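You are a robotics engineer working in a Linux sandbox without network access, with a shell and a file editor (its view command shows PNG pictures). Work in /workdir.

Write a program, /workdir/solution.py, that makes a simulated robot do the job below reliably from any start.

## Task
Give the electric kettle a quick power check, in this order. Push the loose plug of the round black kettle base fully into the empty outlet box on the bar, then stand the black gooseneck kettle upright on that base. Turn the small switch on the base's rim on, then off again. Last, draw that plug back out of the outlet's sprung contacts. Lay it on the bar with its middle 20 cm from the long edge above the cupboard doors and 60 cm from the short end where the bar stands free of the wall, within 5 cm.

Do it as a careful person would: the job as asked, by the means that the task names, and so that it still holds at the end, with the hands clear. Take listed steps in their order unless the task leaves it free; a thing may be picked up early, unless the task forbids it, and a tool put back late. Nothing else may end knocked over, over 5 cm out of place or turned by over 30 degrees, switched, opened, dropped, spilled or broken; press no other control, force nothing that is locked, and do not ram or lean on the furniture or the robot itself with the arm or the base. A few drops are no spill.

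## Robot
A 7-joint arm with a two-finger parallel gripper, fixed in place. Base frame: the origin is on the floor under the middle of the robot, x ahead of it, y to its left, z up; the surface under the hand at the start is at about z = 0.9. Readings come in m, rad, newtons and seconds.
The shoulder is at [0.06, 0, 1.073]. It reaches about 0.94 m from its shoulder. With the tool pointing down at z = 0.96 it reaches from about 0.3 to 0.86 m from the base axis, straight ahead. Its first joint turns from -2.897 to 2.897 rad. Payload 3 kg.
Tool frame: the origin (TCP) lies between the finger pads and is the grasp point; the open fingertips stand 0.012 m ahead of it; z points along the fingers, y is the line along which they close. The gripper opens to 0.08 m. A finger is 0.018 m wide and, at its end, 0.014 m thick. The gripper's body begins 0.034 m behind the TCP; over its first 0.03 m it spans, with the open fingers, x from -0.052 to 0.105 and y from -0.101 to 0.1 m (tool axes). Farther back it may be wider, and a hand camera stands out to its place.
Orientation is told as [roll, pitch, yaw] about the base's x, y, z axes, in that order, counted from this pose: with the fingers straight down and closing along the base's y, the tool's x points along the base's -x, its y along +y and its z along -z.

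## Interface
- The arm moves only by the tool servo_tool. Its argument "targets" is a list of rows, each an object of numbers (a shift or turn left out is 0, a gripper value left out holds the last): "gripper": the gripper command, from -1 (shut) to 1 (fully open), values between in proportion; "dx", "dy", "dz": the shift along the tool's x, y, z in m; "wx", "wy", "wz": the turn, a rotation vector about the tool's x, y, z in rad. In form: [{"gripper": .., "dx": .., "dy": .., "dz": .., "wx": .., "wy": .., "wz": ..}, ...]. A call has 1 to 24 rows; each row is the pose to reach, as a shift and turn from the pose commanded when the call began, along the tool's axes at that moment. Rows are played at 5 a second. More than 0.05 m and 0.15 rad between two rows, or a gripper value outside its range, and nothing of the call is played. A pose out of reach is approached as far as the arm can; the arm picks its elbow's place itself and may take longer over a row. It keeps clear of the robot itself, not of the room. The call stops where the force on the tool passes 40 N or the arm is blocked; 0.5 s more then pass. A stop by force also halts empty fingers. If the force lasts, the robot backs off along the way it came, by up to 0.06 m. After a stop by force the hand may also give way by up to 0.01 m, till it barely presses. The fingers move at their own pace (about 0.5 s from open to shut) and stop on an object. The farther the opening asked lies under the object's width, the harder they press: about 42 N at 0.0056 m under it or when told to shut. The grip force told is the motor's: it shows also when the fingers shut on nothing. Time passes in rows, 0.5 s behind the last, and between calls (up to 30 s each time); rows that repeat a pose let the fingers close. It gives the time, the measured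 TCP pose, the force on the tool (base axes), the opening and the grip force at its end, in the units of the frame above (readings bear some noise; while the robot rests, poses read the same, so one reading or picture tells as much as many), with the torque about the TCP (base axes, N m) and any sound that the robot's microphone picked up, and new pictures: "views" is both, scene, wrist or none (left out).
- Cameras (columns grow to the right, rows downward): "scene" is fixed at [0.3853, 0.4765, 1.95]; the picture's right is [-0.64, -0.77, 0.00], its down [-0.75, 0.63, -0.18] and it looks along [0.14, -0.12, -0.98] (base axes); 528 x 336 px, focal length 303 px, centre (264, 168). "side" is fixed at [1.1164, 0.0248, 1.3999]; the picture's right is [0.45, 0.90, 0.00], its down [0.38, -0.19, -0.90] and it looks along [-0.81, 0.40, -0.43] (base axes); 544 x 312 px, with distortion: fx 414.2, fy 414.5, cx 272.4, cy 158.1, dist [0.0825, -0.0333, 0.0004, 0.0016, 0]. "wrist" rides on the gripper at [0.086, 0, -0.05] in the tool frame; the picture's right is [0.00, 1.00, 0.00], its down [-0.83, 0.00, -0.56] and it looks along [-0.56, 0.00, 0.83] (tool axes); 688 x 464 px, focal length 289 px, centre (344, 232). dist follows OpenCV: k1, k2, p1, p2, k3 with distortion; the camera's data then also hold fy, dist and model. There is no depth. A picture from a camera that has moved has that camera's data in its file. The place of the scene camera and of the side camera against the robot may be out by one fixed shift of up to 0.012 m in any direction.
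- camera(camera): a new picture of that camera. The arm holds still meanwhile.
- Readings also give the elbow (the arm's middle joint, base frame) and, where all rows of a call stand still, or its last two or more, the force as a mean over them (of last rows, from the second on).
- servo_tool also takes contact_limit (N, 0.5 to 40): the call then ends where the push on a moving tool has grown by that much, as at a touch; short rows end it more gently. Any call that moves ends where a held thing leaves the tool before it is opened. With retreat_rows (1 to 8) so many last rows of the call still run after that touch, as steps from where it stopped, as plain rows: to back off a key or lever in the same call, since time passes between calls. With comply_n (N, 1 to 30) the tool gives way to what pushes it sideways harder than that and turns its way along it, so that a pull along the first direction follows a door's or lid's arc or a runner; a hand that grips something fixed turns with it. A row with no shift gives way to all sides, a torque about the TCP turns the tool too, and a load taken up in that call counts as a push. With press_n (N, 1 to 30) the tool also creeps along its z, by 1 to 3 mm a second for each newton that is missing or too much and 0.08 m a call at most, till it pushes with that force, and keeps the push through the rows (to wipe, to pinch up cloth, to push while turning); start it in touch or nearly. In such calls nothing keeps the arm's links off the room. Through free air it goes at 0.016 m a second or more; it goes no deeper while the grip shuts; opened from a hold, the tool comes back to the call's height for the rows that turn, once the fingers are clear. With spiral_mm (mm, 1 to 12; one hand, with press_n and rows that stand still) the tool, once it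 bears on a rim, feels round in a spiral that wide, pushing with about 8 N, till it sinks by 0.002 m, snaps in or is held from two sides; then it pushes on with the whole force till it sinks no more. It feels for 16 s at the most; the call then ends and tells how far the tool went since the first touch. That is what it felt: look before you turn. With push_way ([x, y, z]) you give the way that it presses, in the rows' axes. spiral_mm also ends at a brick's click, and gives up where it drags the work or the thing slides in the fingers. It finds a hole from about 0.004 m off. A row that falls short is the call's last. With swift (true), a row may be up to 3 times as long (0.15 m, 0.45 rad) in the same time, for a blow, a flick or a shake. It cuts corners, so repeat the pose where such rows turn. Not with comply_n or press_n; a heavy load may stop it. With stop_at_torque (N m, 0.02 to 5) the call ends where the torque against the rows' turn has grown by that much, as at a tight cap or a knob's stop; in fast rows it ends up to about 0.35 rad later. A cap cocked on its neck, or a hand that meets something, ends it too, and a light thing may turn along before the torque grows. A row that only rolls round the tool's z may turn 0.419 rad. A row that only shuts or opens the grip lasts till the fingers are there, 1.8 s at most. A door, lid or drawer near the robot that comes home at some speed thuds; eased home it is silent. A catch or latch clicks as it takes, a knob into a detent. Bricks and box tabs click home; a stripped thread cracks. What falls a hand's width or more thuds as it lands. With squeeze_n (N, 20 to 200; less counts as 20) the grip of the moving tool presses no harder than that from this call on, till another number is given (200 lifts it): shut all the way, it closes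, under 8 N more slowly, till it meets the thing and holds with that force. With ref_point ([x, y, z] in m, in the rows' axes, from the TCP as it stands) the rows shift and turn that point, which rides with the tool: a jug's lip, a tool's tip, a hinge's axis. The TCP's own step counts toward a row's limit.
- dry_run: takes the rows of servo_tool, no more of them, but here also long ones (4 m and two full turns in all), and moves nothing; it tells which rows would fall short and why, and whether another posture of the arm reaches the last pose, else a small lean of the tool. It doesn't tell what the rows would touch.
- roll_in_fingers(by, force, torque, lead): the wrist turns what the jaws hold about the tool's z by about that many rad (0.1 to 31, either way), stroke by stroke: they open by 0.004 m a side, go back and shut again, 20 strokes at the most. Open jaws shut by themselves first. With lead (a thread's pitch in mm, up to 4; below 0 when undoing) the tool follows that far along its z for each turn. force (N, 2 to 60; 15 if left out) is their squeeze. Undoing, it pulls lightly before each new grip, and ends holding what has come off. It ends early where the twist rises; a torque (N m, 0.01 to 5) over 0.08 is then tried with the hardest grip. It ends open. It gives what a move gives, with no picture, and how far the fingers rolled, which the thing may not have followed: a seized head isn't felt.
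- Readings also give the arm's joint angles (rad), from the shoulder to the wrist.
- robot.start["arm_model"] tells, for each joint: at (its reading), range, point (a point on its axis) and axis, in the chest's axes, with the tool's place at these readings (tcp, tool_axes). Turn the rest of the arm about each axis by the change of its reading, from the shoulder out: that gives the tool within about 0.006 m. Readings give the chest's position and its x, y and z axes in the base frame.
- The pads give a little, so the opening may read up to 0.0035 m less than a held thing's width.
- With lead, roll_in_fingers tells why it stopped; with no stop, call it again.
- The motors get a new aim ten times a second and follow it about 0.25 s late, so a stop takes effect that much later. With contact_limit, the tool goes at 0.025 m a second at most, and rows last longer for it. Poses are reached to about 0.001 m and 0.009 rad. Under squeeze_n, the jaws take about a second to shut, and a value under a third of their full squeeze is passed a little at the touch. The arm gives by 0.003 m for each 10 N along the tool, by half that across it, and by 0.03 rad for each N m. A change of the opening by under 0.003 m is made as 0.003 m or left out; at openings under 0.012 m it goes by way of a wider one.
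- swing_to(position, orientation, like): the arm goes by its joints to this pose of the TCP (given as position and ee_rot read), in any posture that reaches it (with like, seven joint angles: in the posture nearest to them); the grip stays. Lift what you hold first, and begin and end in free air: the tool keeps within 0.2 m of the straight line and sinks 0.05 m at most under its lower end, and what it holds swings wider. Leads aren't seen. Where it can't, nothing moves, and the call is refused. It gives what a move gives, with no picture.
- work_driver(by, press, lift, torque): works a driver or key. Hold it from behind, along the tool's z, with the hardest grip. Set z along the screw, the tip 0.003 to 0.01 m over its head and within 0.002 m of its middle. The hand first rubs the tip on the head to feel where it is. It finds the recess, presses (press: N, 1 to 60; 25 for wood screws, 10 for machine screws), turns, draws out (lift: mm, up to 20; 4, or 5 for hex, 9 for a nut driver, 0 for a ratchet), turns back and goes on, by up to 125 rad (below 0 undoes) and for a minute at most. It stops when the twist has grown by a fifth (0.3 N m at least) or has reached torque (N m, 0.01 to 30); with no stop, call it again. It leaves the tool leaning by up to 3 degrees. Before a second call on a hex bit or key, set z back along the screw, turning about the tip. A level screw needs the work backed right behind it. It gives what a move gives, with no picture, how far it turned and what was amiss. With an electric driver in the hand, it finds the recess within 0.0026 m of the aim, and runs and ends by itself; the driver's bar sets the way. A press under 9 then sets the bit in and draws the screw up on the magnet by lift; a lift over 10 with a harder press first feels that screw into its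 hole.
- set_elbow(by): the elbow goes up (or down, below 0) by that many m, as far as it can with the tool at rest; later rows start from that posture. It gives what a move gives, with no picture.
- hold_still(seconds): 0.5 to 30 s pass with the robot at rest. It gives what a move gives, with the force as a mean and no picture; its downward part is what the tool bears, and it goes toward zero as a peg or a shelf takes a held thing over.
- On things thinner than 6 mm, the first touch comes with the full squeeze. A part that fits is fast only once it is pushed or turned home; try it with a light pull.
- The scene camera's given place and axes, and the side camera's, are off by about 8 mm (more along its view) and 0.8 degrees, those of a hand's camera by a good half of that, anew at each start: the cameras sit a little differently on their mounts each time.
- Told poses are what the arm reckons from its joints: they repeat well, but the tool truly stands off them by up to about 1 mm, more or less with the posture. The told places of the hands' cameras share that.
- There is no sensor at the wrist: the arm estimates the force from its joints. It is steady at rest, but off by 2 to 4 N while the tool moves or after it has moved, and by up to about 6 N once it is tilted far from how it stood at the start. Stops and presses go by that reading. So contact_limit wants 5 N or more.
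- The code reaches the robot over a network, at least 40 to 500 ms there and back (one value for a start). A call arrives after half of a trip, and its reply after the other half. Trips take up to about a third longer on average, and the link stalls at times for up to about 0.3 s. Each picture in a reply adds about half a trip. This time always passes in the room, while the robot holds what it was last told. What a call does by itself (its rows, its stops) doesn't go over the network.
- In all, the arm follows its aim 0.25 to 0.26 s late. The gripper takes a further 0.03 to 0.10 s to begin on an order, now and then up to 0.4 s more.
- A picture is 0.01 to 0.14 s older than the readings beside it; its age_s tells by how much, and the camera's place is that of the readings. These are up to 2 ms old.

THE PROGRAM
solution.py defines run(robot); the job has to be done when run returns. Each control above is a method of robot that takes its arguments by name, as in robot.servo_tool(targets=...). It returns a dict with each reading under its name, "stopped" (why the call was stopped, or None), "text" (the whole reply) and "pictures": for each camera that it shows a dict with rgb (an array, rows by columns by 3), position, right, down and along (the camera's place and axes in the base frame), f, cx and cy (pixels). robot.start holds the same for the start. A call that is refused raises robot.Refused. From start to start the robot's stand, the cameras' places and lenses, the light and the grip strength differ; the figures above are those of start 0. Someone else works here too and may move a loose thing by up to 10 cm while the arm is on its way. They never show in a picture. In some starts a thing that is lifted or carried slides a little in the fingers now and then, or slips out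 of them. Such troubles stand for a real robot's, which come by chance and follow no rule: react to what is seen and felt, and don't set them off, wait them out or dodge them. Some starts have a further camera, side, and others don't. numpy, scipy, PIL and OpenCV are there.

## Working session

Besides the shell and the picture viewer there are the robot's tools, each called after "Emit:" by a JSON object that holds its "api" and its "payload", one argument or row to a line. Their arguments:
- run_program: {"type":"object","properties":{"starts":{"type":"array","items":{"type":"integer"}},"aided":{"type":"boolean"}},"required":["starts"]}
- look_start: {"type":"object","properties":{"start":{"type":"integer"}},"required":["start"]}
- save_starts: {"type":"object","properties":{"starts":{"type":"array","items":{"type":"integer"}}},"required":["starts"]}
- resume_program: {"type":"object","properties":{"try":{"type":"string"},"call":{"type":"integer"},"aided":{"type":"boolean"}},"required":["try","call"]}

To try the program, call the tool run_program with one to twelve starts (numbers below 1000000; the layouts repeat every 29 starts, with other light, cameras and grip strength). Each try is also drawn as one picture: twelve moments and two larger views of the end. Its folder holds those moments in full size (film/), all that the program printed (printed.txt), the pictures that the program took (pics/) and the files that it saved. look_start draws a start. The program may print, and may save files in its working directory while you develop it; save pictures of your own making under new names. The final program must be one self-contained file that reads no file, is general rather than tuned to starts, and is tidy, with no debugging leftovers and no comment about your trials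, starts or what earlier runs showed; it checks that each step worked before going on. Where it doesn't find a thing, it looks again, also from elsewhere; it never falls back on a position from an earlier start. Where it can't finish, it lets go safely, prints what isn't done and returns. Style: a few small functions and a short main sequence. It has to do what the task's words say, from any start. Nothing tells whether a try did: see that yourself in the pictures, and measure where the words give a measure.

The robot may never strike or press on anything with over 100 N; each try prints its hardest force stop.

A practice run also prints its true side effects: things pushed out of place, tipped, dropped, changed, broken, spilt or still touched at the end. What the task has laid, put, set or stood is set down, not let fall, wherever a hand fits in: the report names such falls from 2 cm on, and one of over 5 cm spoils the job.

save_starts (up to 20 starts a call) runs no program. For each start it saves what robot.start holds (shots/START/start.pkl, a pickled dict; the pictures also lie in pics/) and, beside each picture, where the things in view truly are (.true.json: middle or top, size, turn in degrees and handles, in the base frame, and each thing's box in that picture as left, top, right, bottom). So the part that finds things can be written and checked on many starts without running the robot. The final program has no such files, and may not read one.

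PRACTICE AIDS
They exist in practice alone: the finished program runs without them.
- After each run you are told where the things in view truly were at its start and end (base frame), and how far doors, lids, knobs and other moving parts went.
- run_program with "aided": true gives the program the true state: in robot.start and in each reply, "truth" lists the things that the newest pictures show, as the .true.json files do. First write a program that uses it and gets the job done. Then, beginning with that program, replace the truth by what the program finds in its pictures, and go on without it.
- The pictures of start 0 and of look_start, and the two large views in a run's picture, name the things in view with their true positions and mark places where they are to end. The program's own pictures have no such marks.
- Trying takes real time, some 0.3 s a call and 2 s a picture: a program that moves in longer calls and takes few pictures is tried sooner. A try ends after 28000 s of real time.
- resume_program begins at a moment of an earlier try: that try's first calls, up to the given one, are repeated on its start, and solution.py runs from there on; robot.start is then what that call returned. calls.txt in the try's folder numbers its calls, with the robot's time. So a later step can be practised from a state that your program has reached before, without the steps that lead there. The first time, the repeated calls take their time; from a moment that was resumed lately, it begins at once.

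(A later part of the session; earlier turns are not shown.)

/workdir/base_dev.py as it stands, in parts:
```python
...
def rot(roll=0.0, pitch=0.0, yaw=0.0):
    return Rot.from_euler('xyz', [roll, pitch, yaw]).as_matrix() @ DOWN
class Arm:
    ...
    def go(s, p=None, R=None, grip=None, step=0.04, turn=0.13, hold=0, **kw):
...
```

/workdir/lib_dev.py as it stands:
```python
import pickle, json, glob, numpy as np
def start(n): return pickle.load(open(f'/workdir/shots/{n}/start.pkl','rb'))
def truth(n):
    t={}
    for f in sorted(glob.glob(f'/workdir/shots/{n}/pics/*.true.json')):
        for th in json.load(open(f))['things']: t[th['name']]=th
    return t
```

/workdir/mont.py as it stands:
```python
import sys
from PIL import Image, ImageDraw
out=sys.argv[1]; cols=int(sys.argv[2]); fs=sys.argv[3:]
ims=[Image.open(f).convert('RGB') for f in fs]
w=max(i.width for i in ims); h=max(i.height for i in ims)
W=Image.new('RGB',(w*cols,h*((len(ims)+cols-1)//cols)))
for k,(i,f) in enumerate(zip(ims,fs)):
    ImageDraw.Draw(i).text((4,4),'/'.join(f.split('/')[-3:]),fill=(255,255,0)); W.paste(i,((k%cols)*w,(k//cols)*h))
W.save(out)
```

View /tmp/a.png

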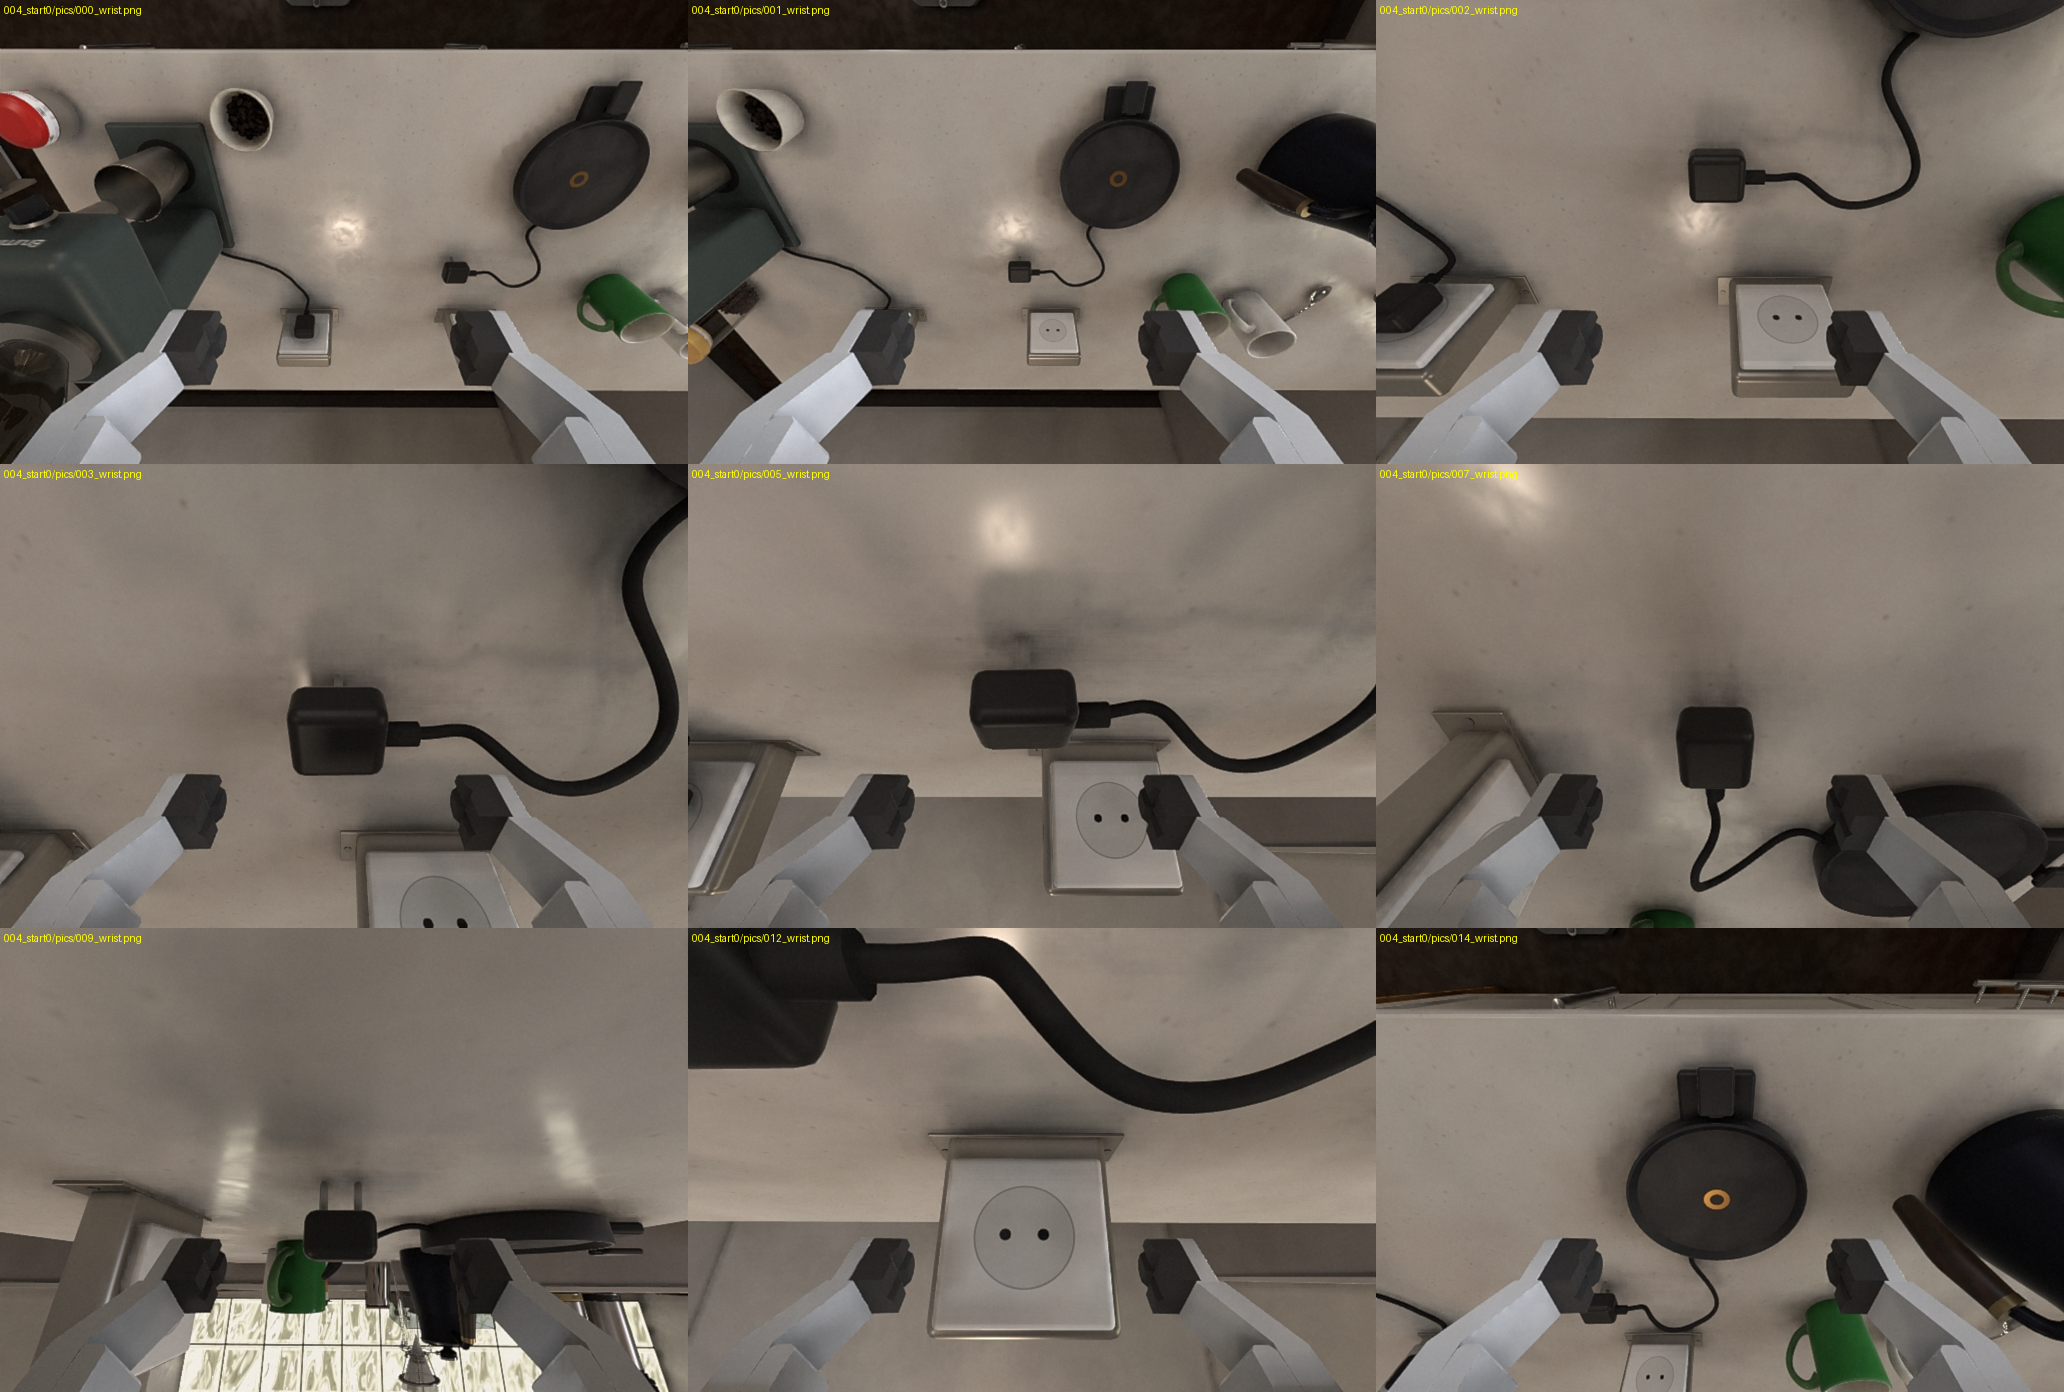

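View /tmp/b.png

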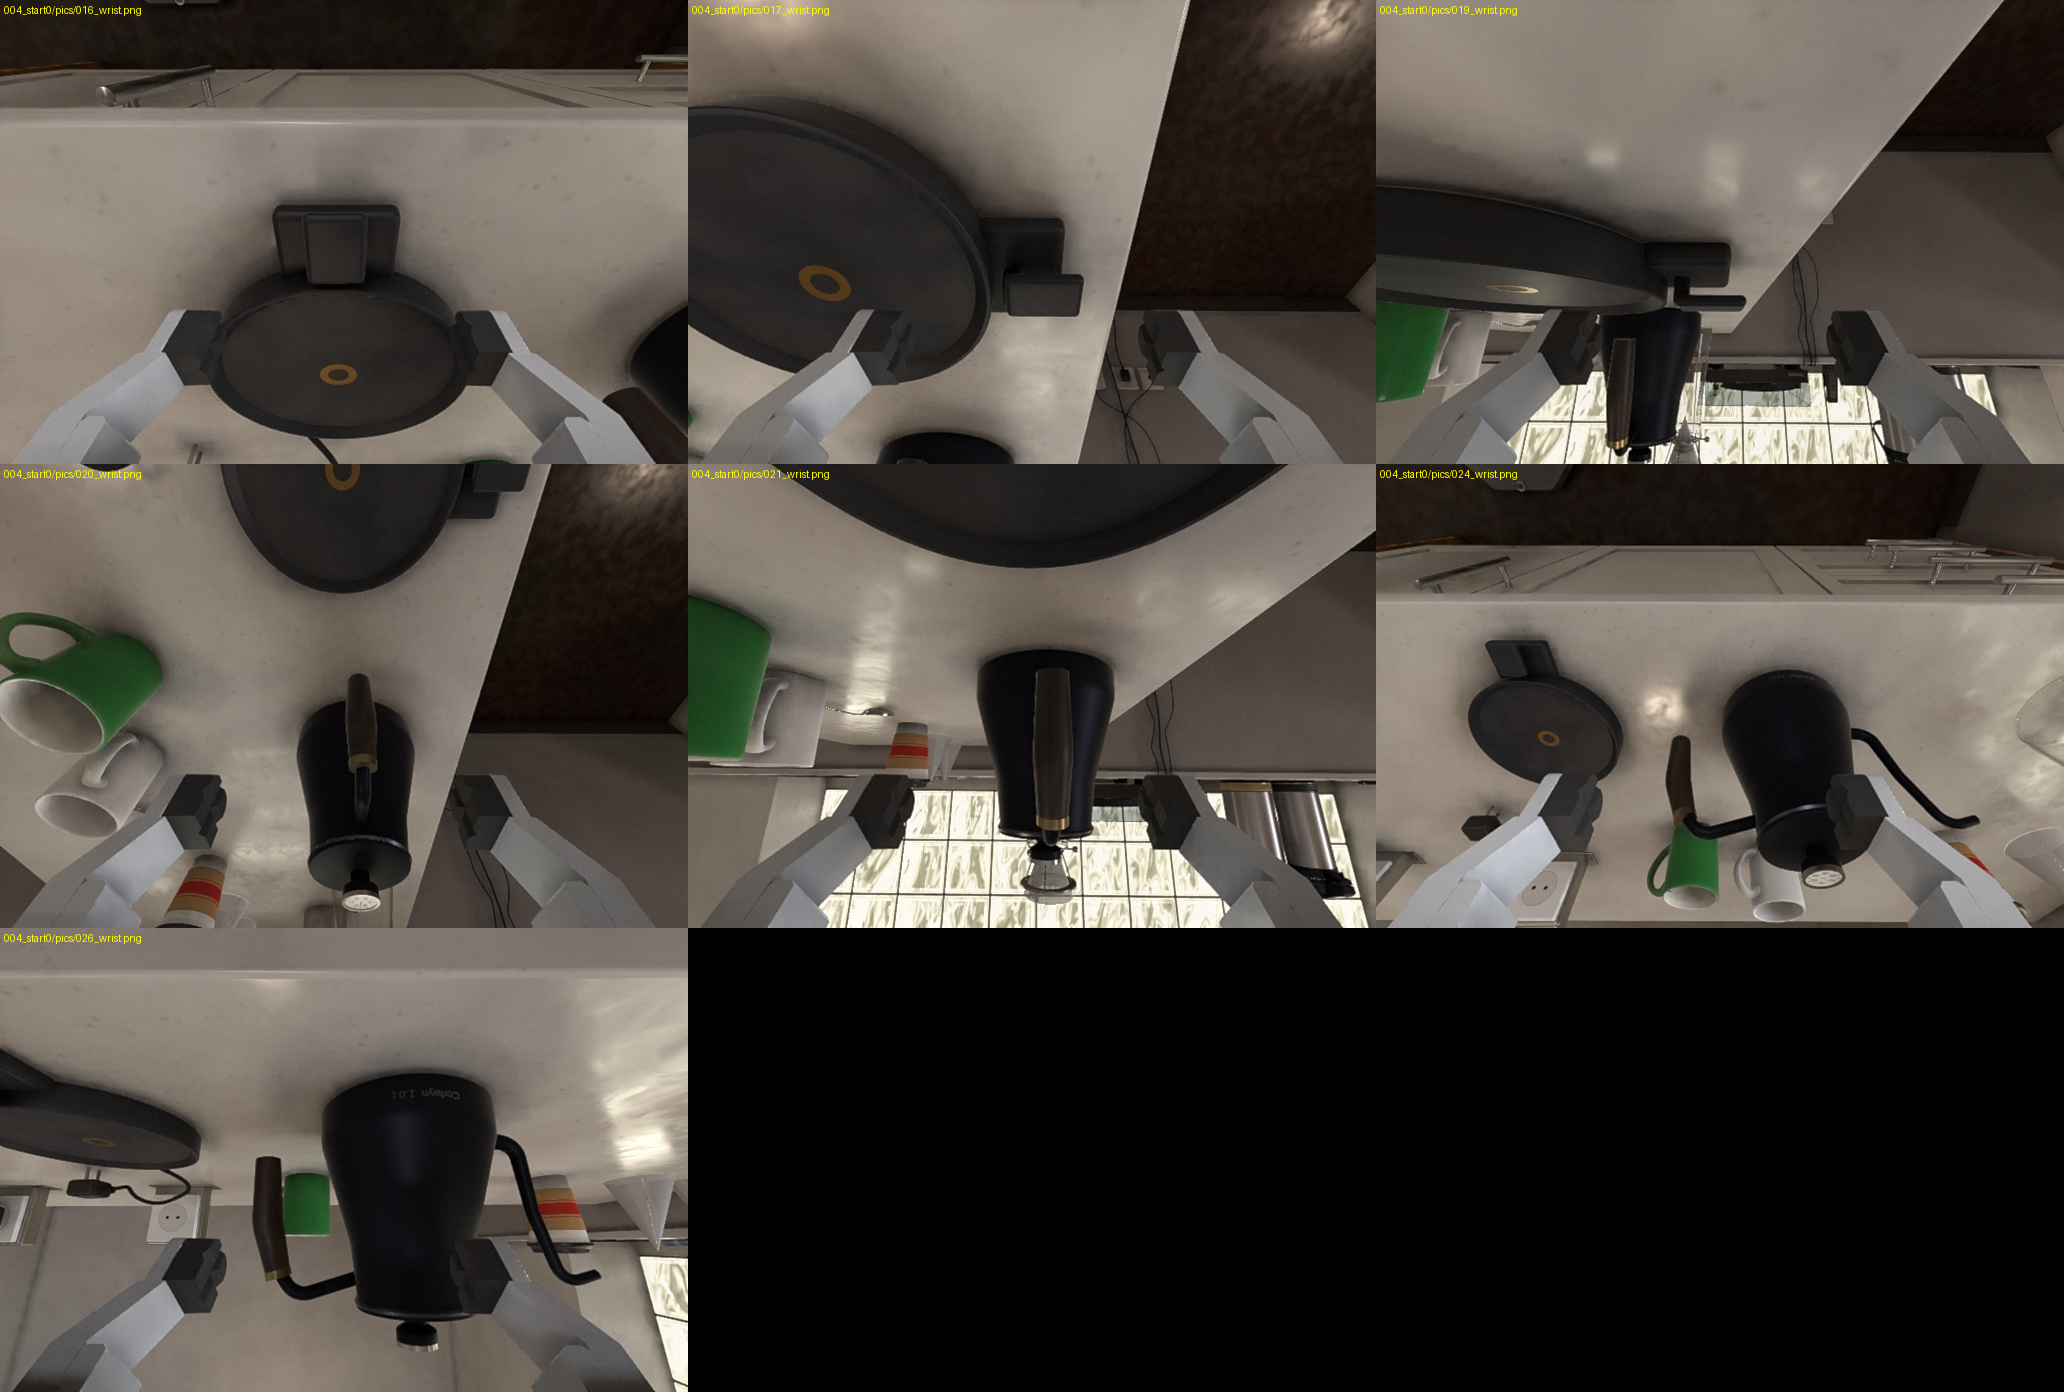

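```bash
cd /workdir; python3 -c "
from lib_dev import *
from base_dev import *
for n in range(0,40):
    s=start(n); w=s['pictures']['wrist']; R=rot(*s['ee_rot'])
    print(n,w['rgb'].shape,w['f'],w['cx'],w['cy'],w.get('dist'),np.round(R.T@(w['position']-s['position']),4),np.round(R.T@w['along'],3),w['rgb'].mean().round(), s['pictures']['scene']['rgb'].shape, s['pictures']['scene']['f'], s['pictures']['scene'].get('dist'))
"
python3 -c "
from PIL import Image
a=Image.open('start0/pics/000_scene.png').crop((200,90,400,130)).resize((1200,240),Image.LANCZOS)
b=Image.open('runs/004_start0/pics/009_wrist.png').crop((270,230,420,350)).resize((900,720),Image.LANCZOS)
c=Image.open('runs/004_start0/pics/019_wrist.png').crop((230,210,400,330)).resize((1020,720),Image.LANCZOS).point(lambda v:min(255,v*2))
W=Image.new('RGB',(1920,960));W.paste(a,(0,0));W.paste(b,(0,240));W.paste(c,(900,240));W.save('/tmp/a.png')"
```

```text
0 (464, 688, 3) 289.1 344.0 232.0 None [ 0.0873 -0.0003 -0.0492] [-0.563  0.002  0.826] 95.0 (336, 528, 3) 302.6 None
1 (464, 688, 3) 289.1 344.0 232.0 None [ 0.0856  0.0001 -0.0497] [-0.562  0.     0.827] 96.0 (336, 528, 3) 394.6 None
2 (464, 688, 3) 289.1 344.0 232.0 None [ 0.0856  0.     -0.0495] [-0.563  0.     0.826] 113.0 (336, 528, 3) 337.2 None
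3 (464, 688, 3) 289.1 344.0 232.0 None [ 0.0857 -0.0005 -0.0492] [-0.562 -0.     0.827] 99.0 (336, 528, 3) 325.6 None
4 (464, 688, 3) 289.1 344.0 232.0 None [ 0.086  -0.0006 -0.0496] [-0.562 -0.     0.827] 96.0 (336, 528, 3) 245.1 None
5 (464, 688, 3) 289.1 344.0 232.0 None [ 0.0855  0.0003 -0.0496] [-0.563 -0.002  0.827] 83.0 (336, 528, 3) 367.3 None
6 (464, 688, 3) 289.1 344.0 232.0 None [ 0.0866 -0.0001 -0.0498] [-0.561 -0.     0.828] 80.0 (336, 528, 3) 233.6 None
7 (464, 688, 3) 289.1 344.0 232.0 None [ 0.0857  0.0001 -0.0497] [-0.564 -0.002  0.826] 81.0 (336, 528, 3) 417.1 None
8 (464, 688, 3) 289.1 344.0 232.0 None [ 0.0856  0.0001 -0.0496] [-0.561 -0.001  0.828] 87.0 (336, 528, 3) 292.0 None
9 (464, 688, 3) 289.1 344.0 232.0 None [ 0.086   0.0006 -0.0493] [-0.564 -0.001  0.826] 88.0 (336, 528, 3) 257.5 None
10 (464, 688, 3) 289.1 344.0 232.0 None [ 0.0858 -0.0003 -0.0496] [-0.562 -0.     0.827] 83.0 (336, 528, 3) 291.9 None
11 (464, 688, 3) 289.1 344.0 232.0 None [ 0.0869  0.0006 -0.0496] [-0.563 -0.001  0.827] 85.0 (336, 528, 3) 269.9 None
12 (464, 688, 3) 289.1 344.0 232.0 None [ 0.0861  0.0008 -0.0493] [-0.562 -0.001  0.827] 84.0 (336, 528, 3) 347.7 None
13 (464, 688, 3) 289.1 344.0 232.0 None [ 0.0856 -0.     -0.0499] [-0.562  0.001  0.827] 94.0 (336, 528, 3) 357.3 None
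14 (464, 688, 3) 289.1 344.0 232.0 None [ 0.0858 -0.0005 -0.0497] [-0.563  0.     0.827] 91.0 (336, 528, 3) 314.2 None
15 (464, 688, 3) 289.1 344.0 232.0 None [ 0.0865 -0.0002 -0.05  ] [-0.562  0.     0.827] 93.0 (336, 528, 3) 305.9 None
16 (464, 688, 3) 289.1 344.0 232.0 None [ 0.0867  0.0005 -0.0494] [-0.563 -0.001  0.826] 89.0 (336, 528, 3) 344.0 None
17 (464, 688, 3) 289.1 344.0 232.0 None [ 0.0868 -0.0004 -0.0496] [-0.563  0.     0.827] 83.0 (336, 528, 3) 297.7 None
18 (464, 688, 3) 289.1 344.0 232.0 None [ 0.0871 -0.0003 -0.0492] [-0.562 -0.001  0.827] 92.0 (336, 528, 3) 410.3 None
19 (464, 688, 3) 289.1 344.0 232.0 None [ 0.086  -0.0006 -0.0497] [-0.563  0.002  0.827] 113.0 (336, 528, 3) 456.8 None
20 (464, 688, 3) 289.1 344.0 232.0 None [ 0.0861 -0.0004 -0.0499] [-0.562  0.001  0.827] 104.0 (336, 528, 3) 363.7 None
21 (464, 688, 3) 289.1 344.0 232.0 None [ 0.0855  0.0001 -0.0497] [-0.562  0.002  0.827] 117.0 (336, 528, 3) 281.5 None
22 (464, 688, 3) 289.1 344.0 232.0 None [ 0.0849 -0.0002 -0.0478] [-0.561 -0.001  0.828] 112.0 (336, 528, 3) 337.7 None
23 (464, 688, 3) 289.1 344.0 232.0 None [ 0.0858 -0.0008 -0.0496] [-0.562  0.002  0.827] 100.0 (336, 528, 3) 404.8 None
24 (464, 688, 3) 289.1 344.0 232.0 None [ 0.0857  0.0001 -0.0499] [-0.561  0.     0.828] 106.0 (336, 528, 3) 297.9 None
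25 (464, 688, 3) 289.1 344.0 232.0 None [ 0.0868 -0.0006 -0.0497] [-0.562 -0.     0.827] 104.0 (336, 528, 3) 324.0 None
26 (464, 688, 3) 289.1 344.0 232.0 None [ 0.0861 -0.0003 -0.0496] [-0.562  0.     0.827] 101.0 (336, 528, 3) 300.3 None
27 (464, 688, 3) 289.1 344.0 232.0 None [ 0.087   0.0005 -0.0495] [-0.562 -0.001  0.827] 84.0 (336, 528, 3) 297.3 None
28 (464, 688, 3) 289.1 344.0 232.0 None [ 0.0861 -0.0008 -0.0499] [-0.562 -0.     0.827] 98.0 (336, 528, 3) 333.0 None
29 (464, 688, 3) 289.1 344.0 232.0 None [ 0.0857  0.0004 -0.0493] [-0.561  0.001  0.828] 86.0 (336, 528, 3) 267.0 None
30 (464, 688, 3) 289.1 344.0 232.0 None [ 0.0855 -0.0005 -0.0498] [-0.562 -0.001  0.827] 86.0 (336, 528, 3) 270.5 None
31 (464, 688, 3) 289.1 344.0 232.0 None [ 0.0858  0.0003 -0.0496] [-0.562  0.     0.827] 90.0 (336, 528, 3) 271.2 None
32 (464, 688, 3) 289.1 344.0 232.0 None [ 0.0868 -0.0004 -0.0498] [-0.563  0.001  0.826] 99.0 (336, 528, 3) 297.6 None
33 (464, 688, 3) 289.1 344.0 232.0 None [ 0.0857  0.0001 -0.0499] [-0.562 -0.001  0.827] 78.0 (336, 528, 3) 296.3 None
34 (464, 688, 3) 289.1 344.0 232.0 None [ 0.0858 -0.0006 -0.0494] [-0.562 -0.001  0.827] 100.0 (336, 528, 3) 397.4 None
35 (464, 688, 3) 289.1 344.0 232.0 None [ 0.086  -0.0005 -0.0499] [-0.563  0.001  0.827] 93.0 (336, 528, 3) 255.8 None
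36 (464, 688, 3) 289.1 344.0 232.0 None [ 0.0855 -0.0006 -0.0497] [-0.563 -0.     0.827] 106.0 (336, 528, 3) 281.5 None
37 (464, 688, 3) 289.1 344.0 232.0 None [ 0.0862  0.0007 -0.0495] [-0.563  0.     0.827] 72.0 (336, 528, 3) 321.4 None
38 (464, 688, 3) 289.1 344.0 232.0 None [ 0.0862 -0.0006 -0.0498] [-0.563  0.001  0.826] 81.0 (336, 528, 3) 311.0 None
39 (464, 688, 3) 289.1 344.0 232.0 None [ 0.0862  0.0005 -0.0497] [-0.563  0.     0.826] 102.0 (336, 528, 3) 275.9 None
```

View /tmp/a.png

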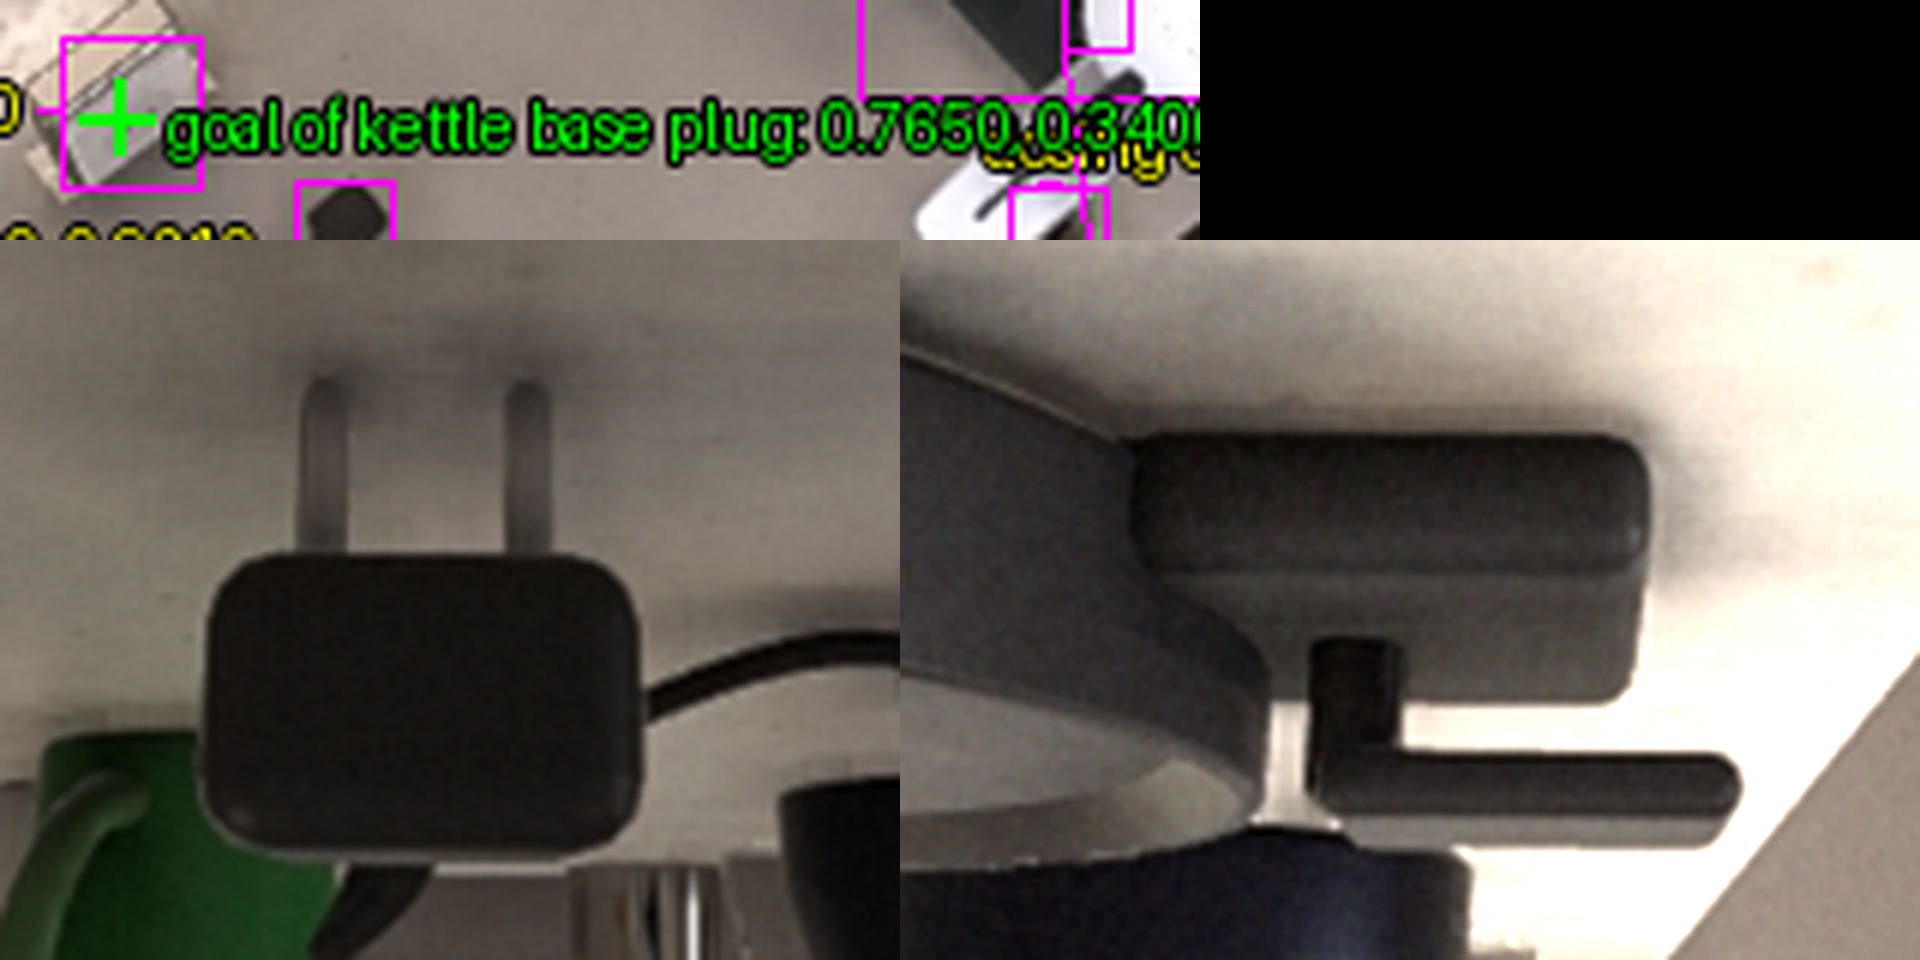

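View /workdir/runs/004_start0/film.png

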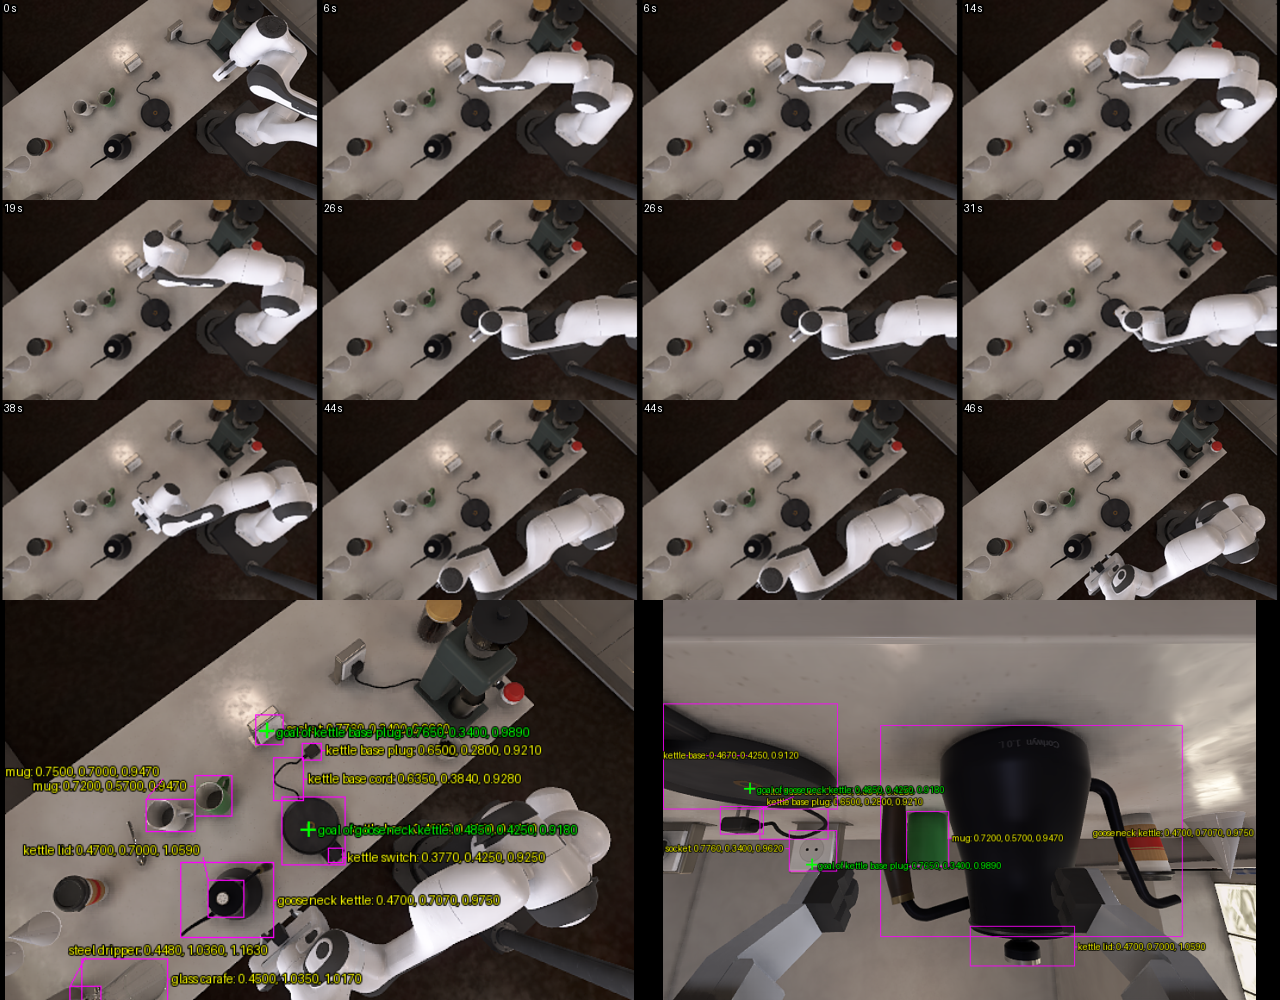

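```bash
cd /workdir; cat > kin_dev.py <<'E'
from lib_dev import *
from base_dev import *
from scipy.optimize import least_squares
S=start(0); M=S['arm_model']; CH=np.array(S['chest position'])
at=np.array(M['at']); rng=np.array(M['range']); PT=np.array(M['point']); AX=np.array(M['axis']); AX/=np.linalg.norm(AX,axis=1)[:,None]
def fk(q,allp=False):
    R=np.eye(3); t=np.zeros(3); pts=[]
    for i in range(7):
        pts.append(R@PT[i]+t+CH)
        Ri=Rot.from_rotvec(AX[i]*(q[i]-at[i])).as_matrix()
        t=t+R@(PT[i]-Ri@PT[i]); R=R@Ri
    p=R@np.array(M['tcp'])+t+CH; Rt=R@np.array(M['tool_axes']).T
    return (p,Rt,np.array(pts)) if allp else (p,Rt)
def ik(p,R,q0,fix=None,w=0.0):
    def res(q):
        pp,RR=fk(q); r=np.r_[pp-p,0.3*Rot.from_matrix(RR@R.T).as_rotvec()]
        if fix: r=np.r_[r,[0.3*(q[i]-v) for i,v in fix.items()]]
        return np.r_[r,w*(q-q0)]
    s=least_squares(res,np.clip(q0,rng[:,0]+1e-3,rng[:,1]-1e-3),bounds=(rng[:,0],rng[:,1]),max_nfev=60)
    return s.x,np.linalg.norm(s.fun[:6+(len(fix) if fix else 0)])
def tool(az,tilt):
    "camera on top; tool leans by tilt from straight down toward azimuth az"
    h=np.array([np.cos(az),np.sin(az),0]); up=np.array([0,0,1.])
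    z=np.sin(tilt)*h-np.cos(tilt)*up; x=np.cos(tilt)*h+np.sin(tilt)*up
    return np.c_[x,np.cross(z,x),z]
if __name__=='__main__':
    np.set_printoptions(precision=2,suppress=True,linewidth=200)
    print(fk(np.array([0.422, 0.492, 0.068, 1.773, -0.747, 0.44, 1.091]))[0])
    r=np.random.default_rng(0)
    for a in (30,45):
      for nm,p,R in (('plug',[0.6,0.28,0.935],tool(np.pi/2,np.radians(a))),('sock',[0.70,0.34,0.962],tool(0,np.radians(90-a)))):
        print(a,nm); out=[]
        for q7 in np.r_[np.arange(-3.6,2.1,0.4),2.05]:
            seen=[]
            for k in range(8):
                q0=np.array([r.uniform(-1,1.5),r.uniform(0,1.2),r.uniform(-1.5,1.5),2,r.uniform(-2.5,2.5),r.uniform(-.3,1.2),q7])
                q,e=ik(np.array(p),R,q0,{6:q7})
                if e<1e-3 and q[1]>-0.3 and all(np.abs(q-s).max()>0.1 for s in seen):
                    seen.append(q); P=fk(q,True)[2]
                    if P[3,2]>1.1: print('  ',q,'elbow',P[3],'wrist',P[5])
E
time python3 kin_dev.py
```

```text
[0.72 0.34 0.98]
30 plug
   [ 1.13  0.42 -0.79  2.06  1.1   0.89  1.2 ] elbow [0.19 0.14 1.34] wrist [0.52 0.2  1.13]
   [-0.34  0.4   0.77  2.13  0.41  0.55  1.6 ] elbow [ 0.25 -0.    1.34] wrist [0.51 0.17 1.11]
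   [-0.7   0.66  1.13  2.15 -0.17  0.52  2.  ] elbow [ 0.28 -0.08  1.3 ] wrist [0.52 0.14 1.1 ]
   [-0.72  0.69  1.16  2.14 -0.24  0.53  2.05] elbow [ 0.28 -0.09  1.3 ] wrist [0.52 0.14 1.09]
30 sock
   [ 1.37  0.92 -0.78  1.78  1.42 -0.25 -3.6 ] elbow [0.18 0.27 1.22] wrist [0.48 0.38 1.  ]
   [ 1.41  0.92 -0.85  1.89  1.04 -0.24 -3.2 ] elbow [0.17 0.27 1.22] wrist [0.48 0.35 0.99]
   [ 1.44  0.93 -0.93  1.97  0.65 -0.23 -2.8 ] elbow [0.16 0.27 1.22] wrist [0.48 0.31 0.99]
   [ 1.47  0.94 -1.03  2.02  0.25 -0.23 -2.4 ] elbow [0.16 0.27 1.22] wrist [0.49 0.28 1.01]
   [ 1.48  0.97 -1.12  2.02 -0.16 -0.23 -2.  ] elbow [0.16 0.27 1.22] wrist [0.5  0.26 1.03]
   [ 1.49  0.99 -1.21  1.98 -0.56 -0.23 -1.6 ] elbow [0.16 0.27 1.22] wrist [0.52 0.25 1.06]
   [ 1.48  1.02 -1.27  1.91 -0.95 -0.23 -1.2 ] elbow [0.16 0.27 1.22] wrist [0.54 0.26 1.09]
   [-0.38  0.82  1.08  1.91 -2.19  0.94 -1.2 ] elbow [ 0.33 -0.03  1.26] wrist [0.54 0.26 1.09]
   [ 1.01  0.57 -0.6   1.81 -1.81  0.24 -0.8 ] elbow [0.22 0.17 1.3 ] wrist [0.55 0.28 1.12]
   [ 1.43  1.03 -1.27  1.69 -1.74 -0.22 -0.4 ] elbow [0.18 0.27 1.22] wrist [0.56 0.31 1.14]
   [ 1.41  1.04 -1.24  1.58 -2.12 -0.24  0.  ] elbow [0.18 0.27 1.21] wrist [0.56 0.34 1.14]
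   [ 1.38  1.04 -1.17  1.49 -2.53 -0.24  0.4 ] elbow [0.19 0.27 1.21] wrist [0.56 0.37 1.14]
   [ 1.34  0.99 -0.87  1.49  2.5  -0.24  1.6 ] elbow [0.19 0.27 1.2 ] wrist [0.52 0.43 1.06]
   [ 1.35  0.97 -0.82  1.58  2.1  -0.24  2.  ] elbow [0.18 0.27 1.21] wrist [0.5  0.42 1.03]
   [ 1.35  0.96 -0.81  1.6   2.05 -0.23  2.05] elbow [0.18 0.27 1.21] wrist [0.5  0.42 1.03]
45 plug
   [-0.43  0.44  0.83  2.14  0.83  0.59  1.2 ] elbow [ 0.25 -0.02  1.33] wrist [0.52 0.16 1.1 ]
   [-0.78  0.74  1.19  2.19  0.22  0.42  1.6 ] elbow [ 0.28 -0.11  1.29] wrist [0.51 0.13 1.08]
   [-0.89  0.99  1.28  2.18 -0.35  0.44  2.  ] elbow [ 0.3  -0.17  1.23] wrist [0.52 0.11 1.06]
   [-0.9   1.02  1.29  2.18 -0.42  0.45  2.05] elbow [ 0.3  -0.17  1.22] wrist [0.52 0.1  1.05]
45 sock
   [ 1.53  0.97 -1.07  1.86  1.08  0.21 -3.2 ] elbow [0.15 0.28 1.22] wrist [0.49 0.35 1.05]
   [ 1.38  0.77 -0.9   1.94  0.5   0.06 -2.8 ] elbow [0.17 0.24 1.26] wrist [0.5  0.31 1.05]
   [ 1.28  0.69 -0.84  1.97 -0.01  0.03 -2.4 ] elbow [0.19 0.22 1.28] wrist [0.51 0.28 1.06]
   [ 1.15  0.62 -0.75  1.94 -0.51  0.06 -2.  ] elbow [0.21 0.19 1.3 ] wrist [0.53 0.26 1.08]
   [ 0.78  0.51 -0.35  1.86 -1.1   0.22 -1.6 ] elbow [0.24 0.13 1.31] wrist [0.55 0.25 1.11]
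   [ 1.13  1.   -0.96  1.2  -2.64 -0.56  0.4 ] elbow [0.25 0.23 1.2 ] wrist [0.61 0.37 1.17]
real	0m24.452s
user	0m24.256s
sys	0m0.142s
```

```bash
cd /workdir; cat >> base_dev.py <<'E'
def lean(az, t):
    "tool leaning by t toward azimuth az with the camera on the low side (t<0: leaning the other way, camera on top)"
    return rot(0, -t, az)
def tru(r, name):
    for t in r.get('truth', []):
        if t['name'] == name: return t
def sounds(r):
    return [l for l in r['text'].split('\n') if not l.split(':')[0] in ('time','position','ee_rot','force','ft_torque','finger_gap','grip_force','joint angles','elbow','chest position','chest axes') and not l.startswith('joints allow')]
def show(tag, r):
    print(tag, 't', r.get('time'), 'p', r['position'], 'rot', r['ee_rot'], 'F', r['force'], 'T', r.get('ft_torque'), 'gap', r['finger_gap'], r['grip_force'], 'q', r['joint angles'], sounds(r))
E
cat base_dev.py > solution.py; cat >> solution.py <<'E'
def run(robot):
    a = Arm(robot)
    T = {t['name']: t for t in robot.start['truth']}
    plug = np.array(T['kettle base plug']['centre']); sock = np.array(T['socket']['centre'])
    A = np.radians(30)
    def rep(tag, r):
        show(tag, r); t = tru(r, 'kettle base plug')
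        if t: print('    plug', t['centre'], t['yaw'], t['tilt'])
    r = a.go([a.p[0], 0.3, 1.25], rot())
    g = np.array([plug[0], plug[1], 0.9365]); R = lean(np.pi/2, A)
    r = a.go(g - 0.1*R[:,2], R, hold=1, views='wrist'); rep('pre', r)
    r = a.go(g, R, grip=0.5, step=0.02, hold=1, views='wrist', contact_limit=8); rep('at', r)
    r = a.go(grip=-1, hold=3, views='wrist', squeeze_n=200); rep('grip', r)
    r = a.go(g+[0,0,0.04], step=0.02, hold=1, views='both'); rep('lift', r)
    r = a.go(g+[0.01,0.03,0.05], lean(np.pi*0.8, 0), hold=1, views='both'); rep('mid', r)
    R = lean(np.pi, A-np.pi/2); face = sock - [0.011,0,0]
    r = a.go(face - [0.075,0,-0.01], R, hold=1, views='both'); rep('front', r); robot.camera(camera='side')
    r = a.go(face - [0.0175+0.019+0.008,0,0], R, step=0.02, hold=1, views='both'); rep('near', r)
    r = a.go(face - [0.0175+0.019-0.005,0,0], R, step=0.003, hold=1, views='wrist', contact_limit=8); rep('touch', r)
    r = a.go(face - [0.0175-0.01,0,0], R, step=0.003, hold=1, views='both', contact_limit=30); rep('push', r)
    print(r['text'])
    r = a.go(grip=0.5, hold=2, views='both'); rep('open', r)
    r = a.go(a.p-0.06*R[:,2], hold=1, views='both'); rep('back', r)
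E
```

```text
(no output)
```

Emit:
{"api": "run_program", "payload": {
  "starts": [0],
  "aided": true
}}

```text
start 0: the program ran to its end; ended at 31 s after 13 calls; force stops 0; side effects: none; picture: runs/005_start0/film.png
truly, at the start (base frame, m): kettle base plug middle [0.65, 0.28, 0.921], turned 180.0 degrees; socket middle [0.776, 0.34, 0.962], turned -90.0 degrees; gooseneck kettle middle [0.47, 0.707, 0.975], turned 90.0 degrees; kettle's base top [0.485, 0.425, 0.918], turned 90.0 degrees; kettle switch middle [0.377, 0.425, 0.925], turned to -0.0 degrees (shut 0.0, open 14.0); hopper lid middle [0.535, -0.16, 1.256], turned 90.0 degrees; grinder switch middle [0.438, -0.16, 1.102], turned to 0.0 degrees (shut 0.0, open 60.0); dosing cup middle [0.4, -0.03, 0.925], turned 90.0 degrees; burr grinder middle [0.513, -0.16, 1.074], turned 90.0 degrees; steel grounds cup middle [0.47, -0.16, 0.957], turned 90.0 degrees
truly, at the end (base frame, m): kettle base plug middle [0.762, 0.34, 0.962], turned -90.0 degrees; socket middle [0.776, 0.34, 0.962], turned -90.0 degrees; gooseneck kettle middle [0.47, 0.707, 0.975], turned 90.0 degrees; kettle's base top [0.487, 0.424, 0.918], turned 89.0 degrees; kettle switch middle [0.379, 0.426, 0.925], turned to -0.0 degrees (shut 0.0, open 14.0); kettle base cord middle [0.671, 0.377, 0.911]; mug middle [0.72, 0.57, 0.947], turned -70.0 degrees; kettle base middle [0.469, 0.425, 0.912], turned 89.0 degrees; burr grinder plug middle [0.762, 0.02, 0.962], turned -90.0 degrees; mug middle [0.75, 0.7, 0.947], turned -120.0 degrees; burr grinder cord middle [0.683, -0.038, 0.906]; kettle lid middle [0.47, 0.7, 1.059], turned 90.0 degrees
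truly, parts that move: kettle switch turns from 0 (shut) to 14 (open) degrees: -0 at the start, -0 to -0 on the way, -0 at the end; grinder switch turns from 0 (shut) to 60 (open) degrees: 0 at the start, 0 to 0 on the way, 0 at the end
2.2 p [0.6499, 0.2802, 0.9362] rot [-0.002, -0.52, 1.569] F [-0.3, -0.3, -2.4] T [0.26, -0.08, 0.0] gap 0.0361 41.7 q [0.26, 0.415, 0.113, 1.923, 0.689, 0.73, -1.716] ['mean force: [-0.26, -0.32, -2.44]']
    plug [0.65, 0.28, 0.922] 180.0 1
lift t 13.8 p [0.6496, 0.2804, 0.9765] rot [-0.002, -0.52, 1.569] F [0.4, -0.7, -2.6] T [0.26, 0.07, 0.1] gap 0.0361 42.3 q [0.26, 0.353, 0.106, 1.913, 0.651, 0.796, -1.658] []
    plug [0.65, 0.28, 0.962] 180.0 1
mid t 16.7 p [0.6599, 0.3098, 0.9868] rot [-0.003, -0.005, 2.508] F [0.4, -0.7, 0.0] T [0.23, 0.14, -0.11] gap 0.0361 41.8 q [0.408, 0.464, 0.079, 1.644, -0.035, 1.035, -2.011] []
    plug [0.667, 0.306, 0.974] -127.0 31
front t 19.9 p [0.6899, 0.3402, 0.9725] rot [0.003, 1.042, 3.14] F [-2.9, 1.2, -1.5] T [0.07, -0.1, -0.01] gap 0.0361 42.6 q [0.99, 0.515, -0.557, 1.85, -1.785, 0.278, -0.855] []
    plug [0.705, 0.341, 0.973] -90.0 90
near t 21.7 p [0.72, 0.3409, 0.9619] rot [0.004, 1.049, -3.137] F [-3.3, 0.5, -1.5] T [0.21, -0.19, 0.08] gap 0.0361 41.5 q [0.932, 0.606, -0.543, 1.738, -1.777, 0.236, -0.857] []
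    plug [0.735, 0.342, 0.963] -90.0 91
touch t 23.8 p [0.7327, 0.3393, 0.9609] rot [0.005, 1.046, -3.14] F [-5.1, -1.3, -1.9] T [0.16, 0.21, 0.05] gap 0.0361 42.2 q [0.906, 0.635, -0.538, 1.696, -1.733, 0.22, -0.899] []
    plug [0.748, 0.34, 0.962] -90.0 90
push t 26.6 p [0.7478, 0.339, 0.9613] rot [0.005, 1.046, -3.138] F [-30.6, -9.5, -1.1] T [0.02, 0.09, -0.23] gap 0.0361 42.1 q [0.873, 0.672, -0.527, 1.642, -1.684, 0.201, -0.949] ['heard: snap']
    plug [0.762, 0.34, 0.962] -90.0 90
time: 26.6
position: [0.7478, 0.339, 0.9613]
ee_rot: [0.005, 1.046, -3.138]
force: [-30.6, -9.5, -1.1]
ft_torque: [0.02, 0.09, -0.23]
finger_gap: 0.0361
grip_force: 42.1
joint angles: [0.873, 0.672, -0.527, 1.642, -1.684, 0.201, -0.949]
elbow: [0.2539, 0.1669, 1.276]
joints allow a turn about the tool's z of: [2.967, -2.618]
chest position: [-0.0009, -0.0004, 1.0731]
chest axes: [[1.0, 0.0, 0.0008], [0.0, 1.0, 0.0003], [-0.0008, -0.0003, 1.0]]
heard: snap
open t 29.2 p [0.7478, 0.339, 0.9613] rot [0.004, 1.047, -3.14] F [-2.4, 0.7, -0.2] T [0.17, -0.01, 0.13] gap 0.0601 0.0 q [0.874, 0.67, -0.529, 1.644, -1.696, 0.202, -0.935] ['mean force: [-2.44, 0.72, -0.21]']
    plug [0.762, 0.34, 0.962] -90.0 90
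back t 30.7 p [0.705, 0.3405, 0.9922] rot [0.004, 1.047, -3.138] F [-3.1, 1.7, -0.9] T [0.13, 0.08, -0.04] gap 0.0601 0.0 q [0.953, 0.51, -0.541, 1.812, -1.723, 0.262, -0.946] []
    plug [0.762, 0.34, 0.962] -90.0 90
```

```bash
cd /workdir; d=runs/005_start0; head -6 $d/printed.txt; ls $d/pics/*.png | xargs -n1 basename | tr '\n' ' '; f=($(ls $d/pics/*wrist.png)); python3 mont.py /tmp/a.png 3 ${f[@]:1:1} ${f[@]:3:10} $d/pics/*side.png
```

```text
pre t 5.4 p [0.6503, 0.2306, 1.0233] rot [-0.002, -0.522, 1.569] F [-0.5, -1.9, -2.1] T [0.27, -0.02, -0.09] gap 0.0801 0.1 q [0.215, 0.25, 0.056, 1.929, 0.63, 0.916, -1.682] []
    plug [0.65, 0.28, 0.921] 180.0 1
at t 10.4 p [0.6498, 0.2803, 0.9362] rot [-0.002, -0.52, 1.569] F [-0.4, -0.3, -2.4] T [0.27, -0.1, 0.01] gap 0.0601 0.0 q [0.26, 0.415, 0.113, 1.923, 0.689, 0.73, -1.716] []
    plug [0.65, 0.28, 0.921] 180.0 1
grip t 12.2 p [0.6499, 0.2802, 0.9362] rot [-0.002, -0.52, 1.569] F [-0.3, -0.3, -2.4] T [0.26, -0.08, 0.0] gap 0.0361 41.7 q [0.26, 0.415, 0.113, 1.923, 0.689, 0.73, -1.716] ['mean force: [-0.26, -0.32, -2.44]']
    plug [0.65, 0.28, 0.922] 180.0 1
000_scene.png 000_side.png 000_wrist.png 002_wrist.png 004_wrist.png 005_wrist.png 007_scene.png 007_wrist.png 008_scene.png 008_wrist.png 009_scene.png 009_wrist.png 010_side.png 011_scene.png 011_wrist.png 012_wrist.png 013_scene.png 013_wrist.png 014_scene.png 014_wrist.png 015_scene.png 015_wrist.png 
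```

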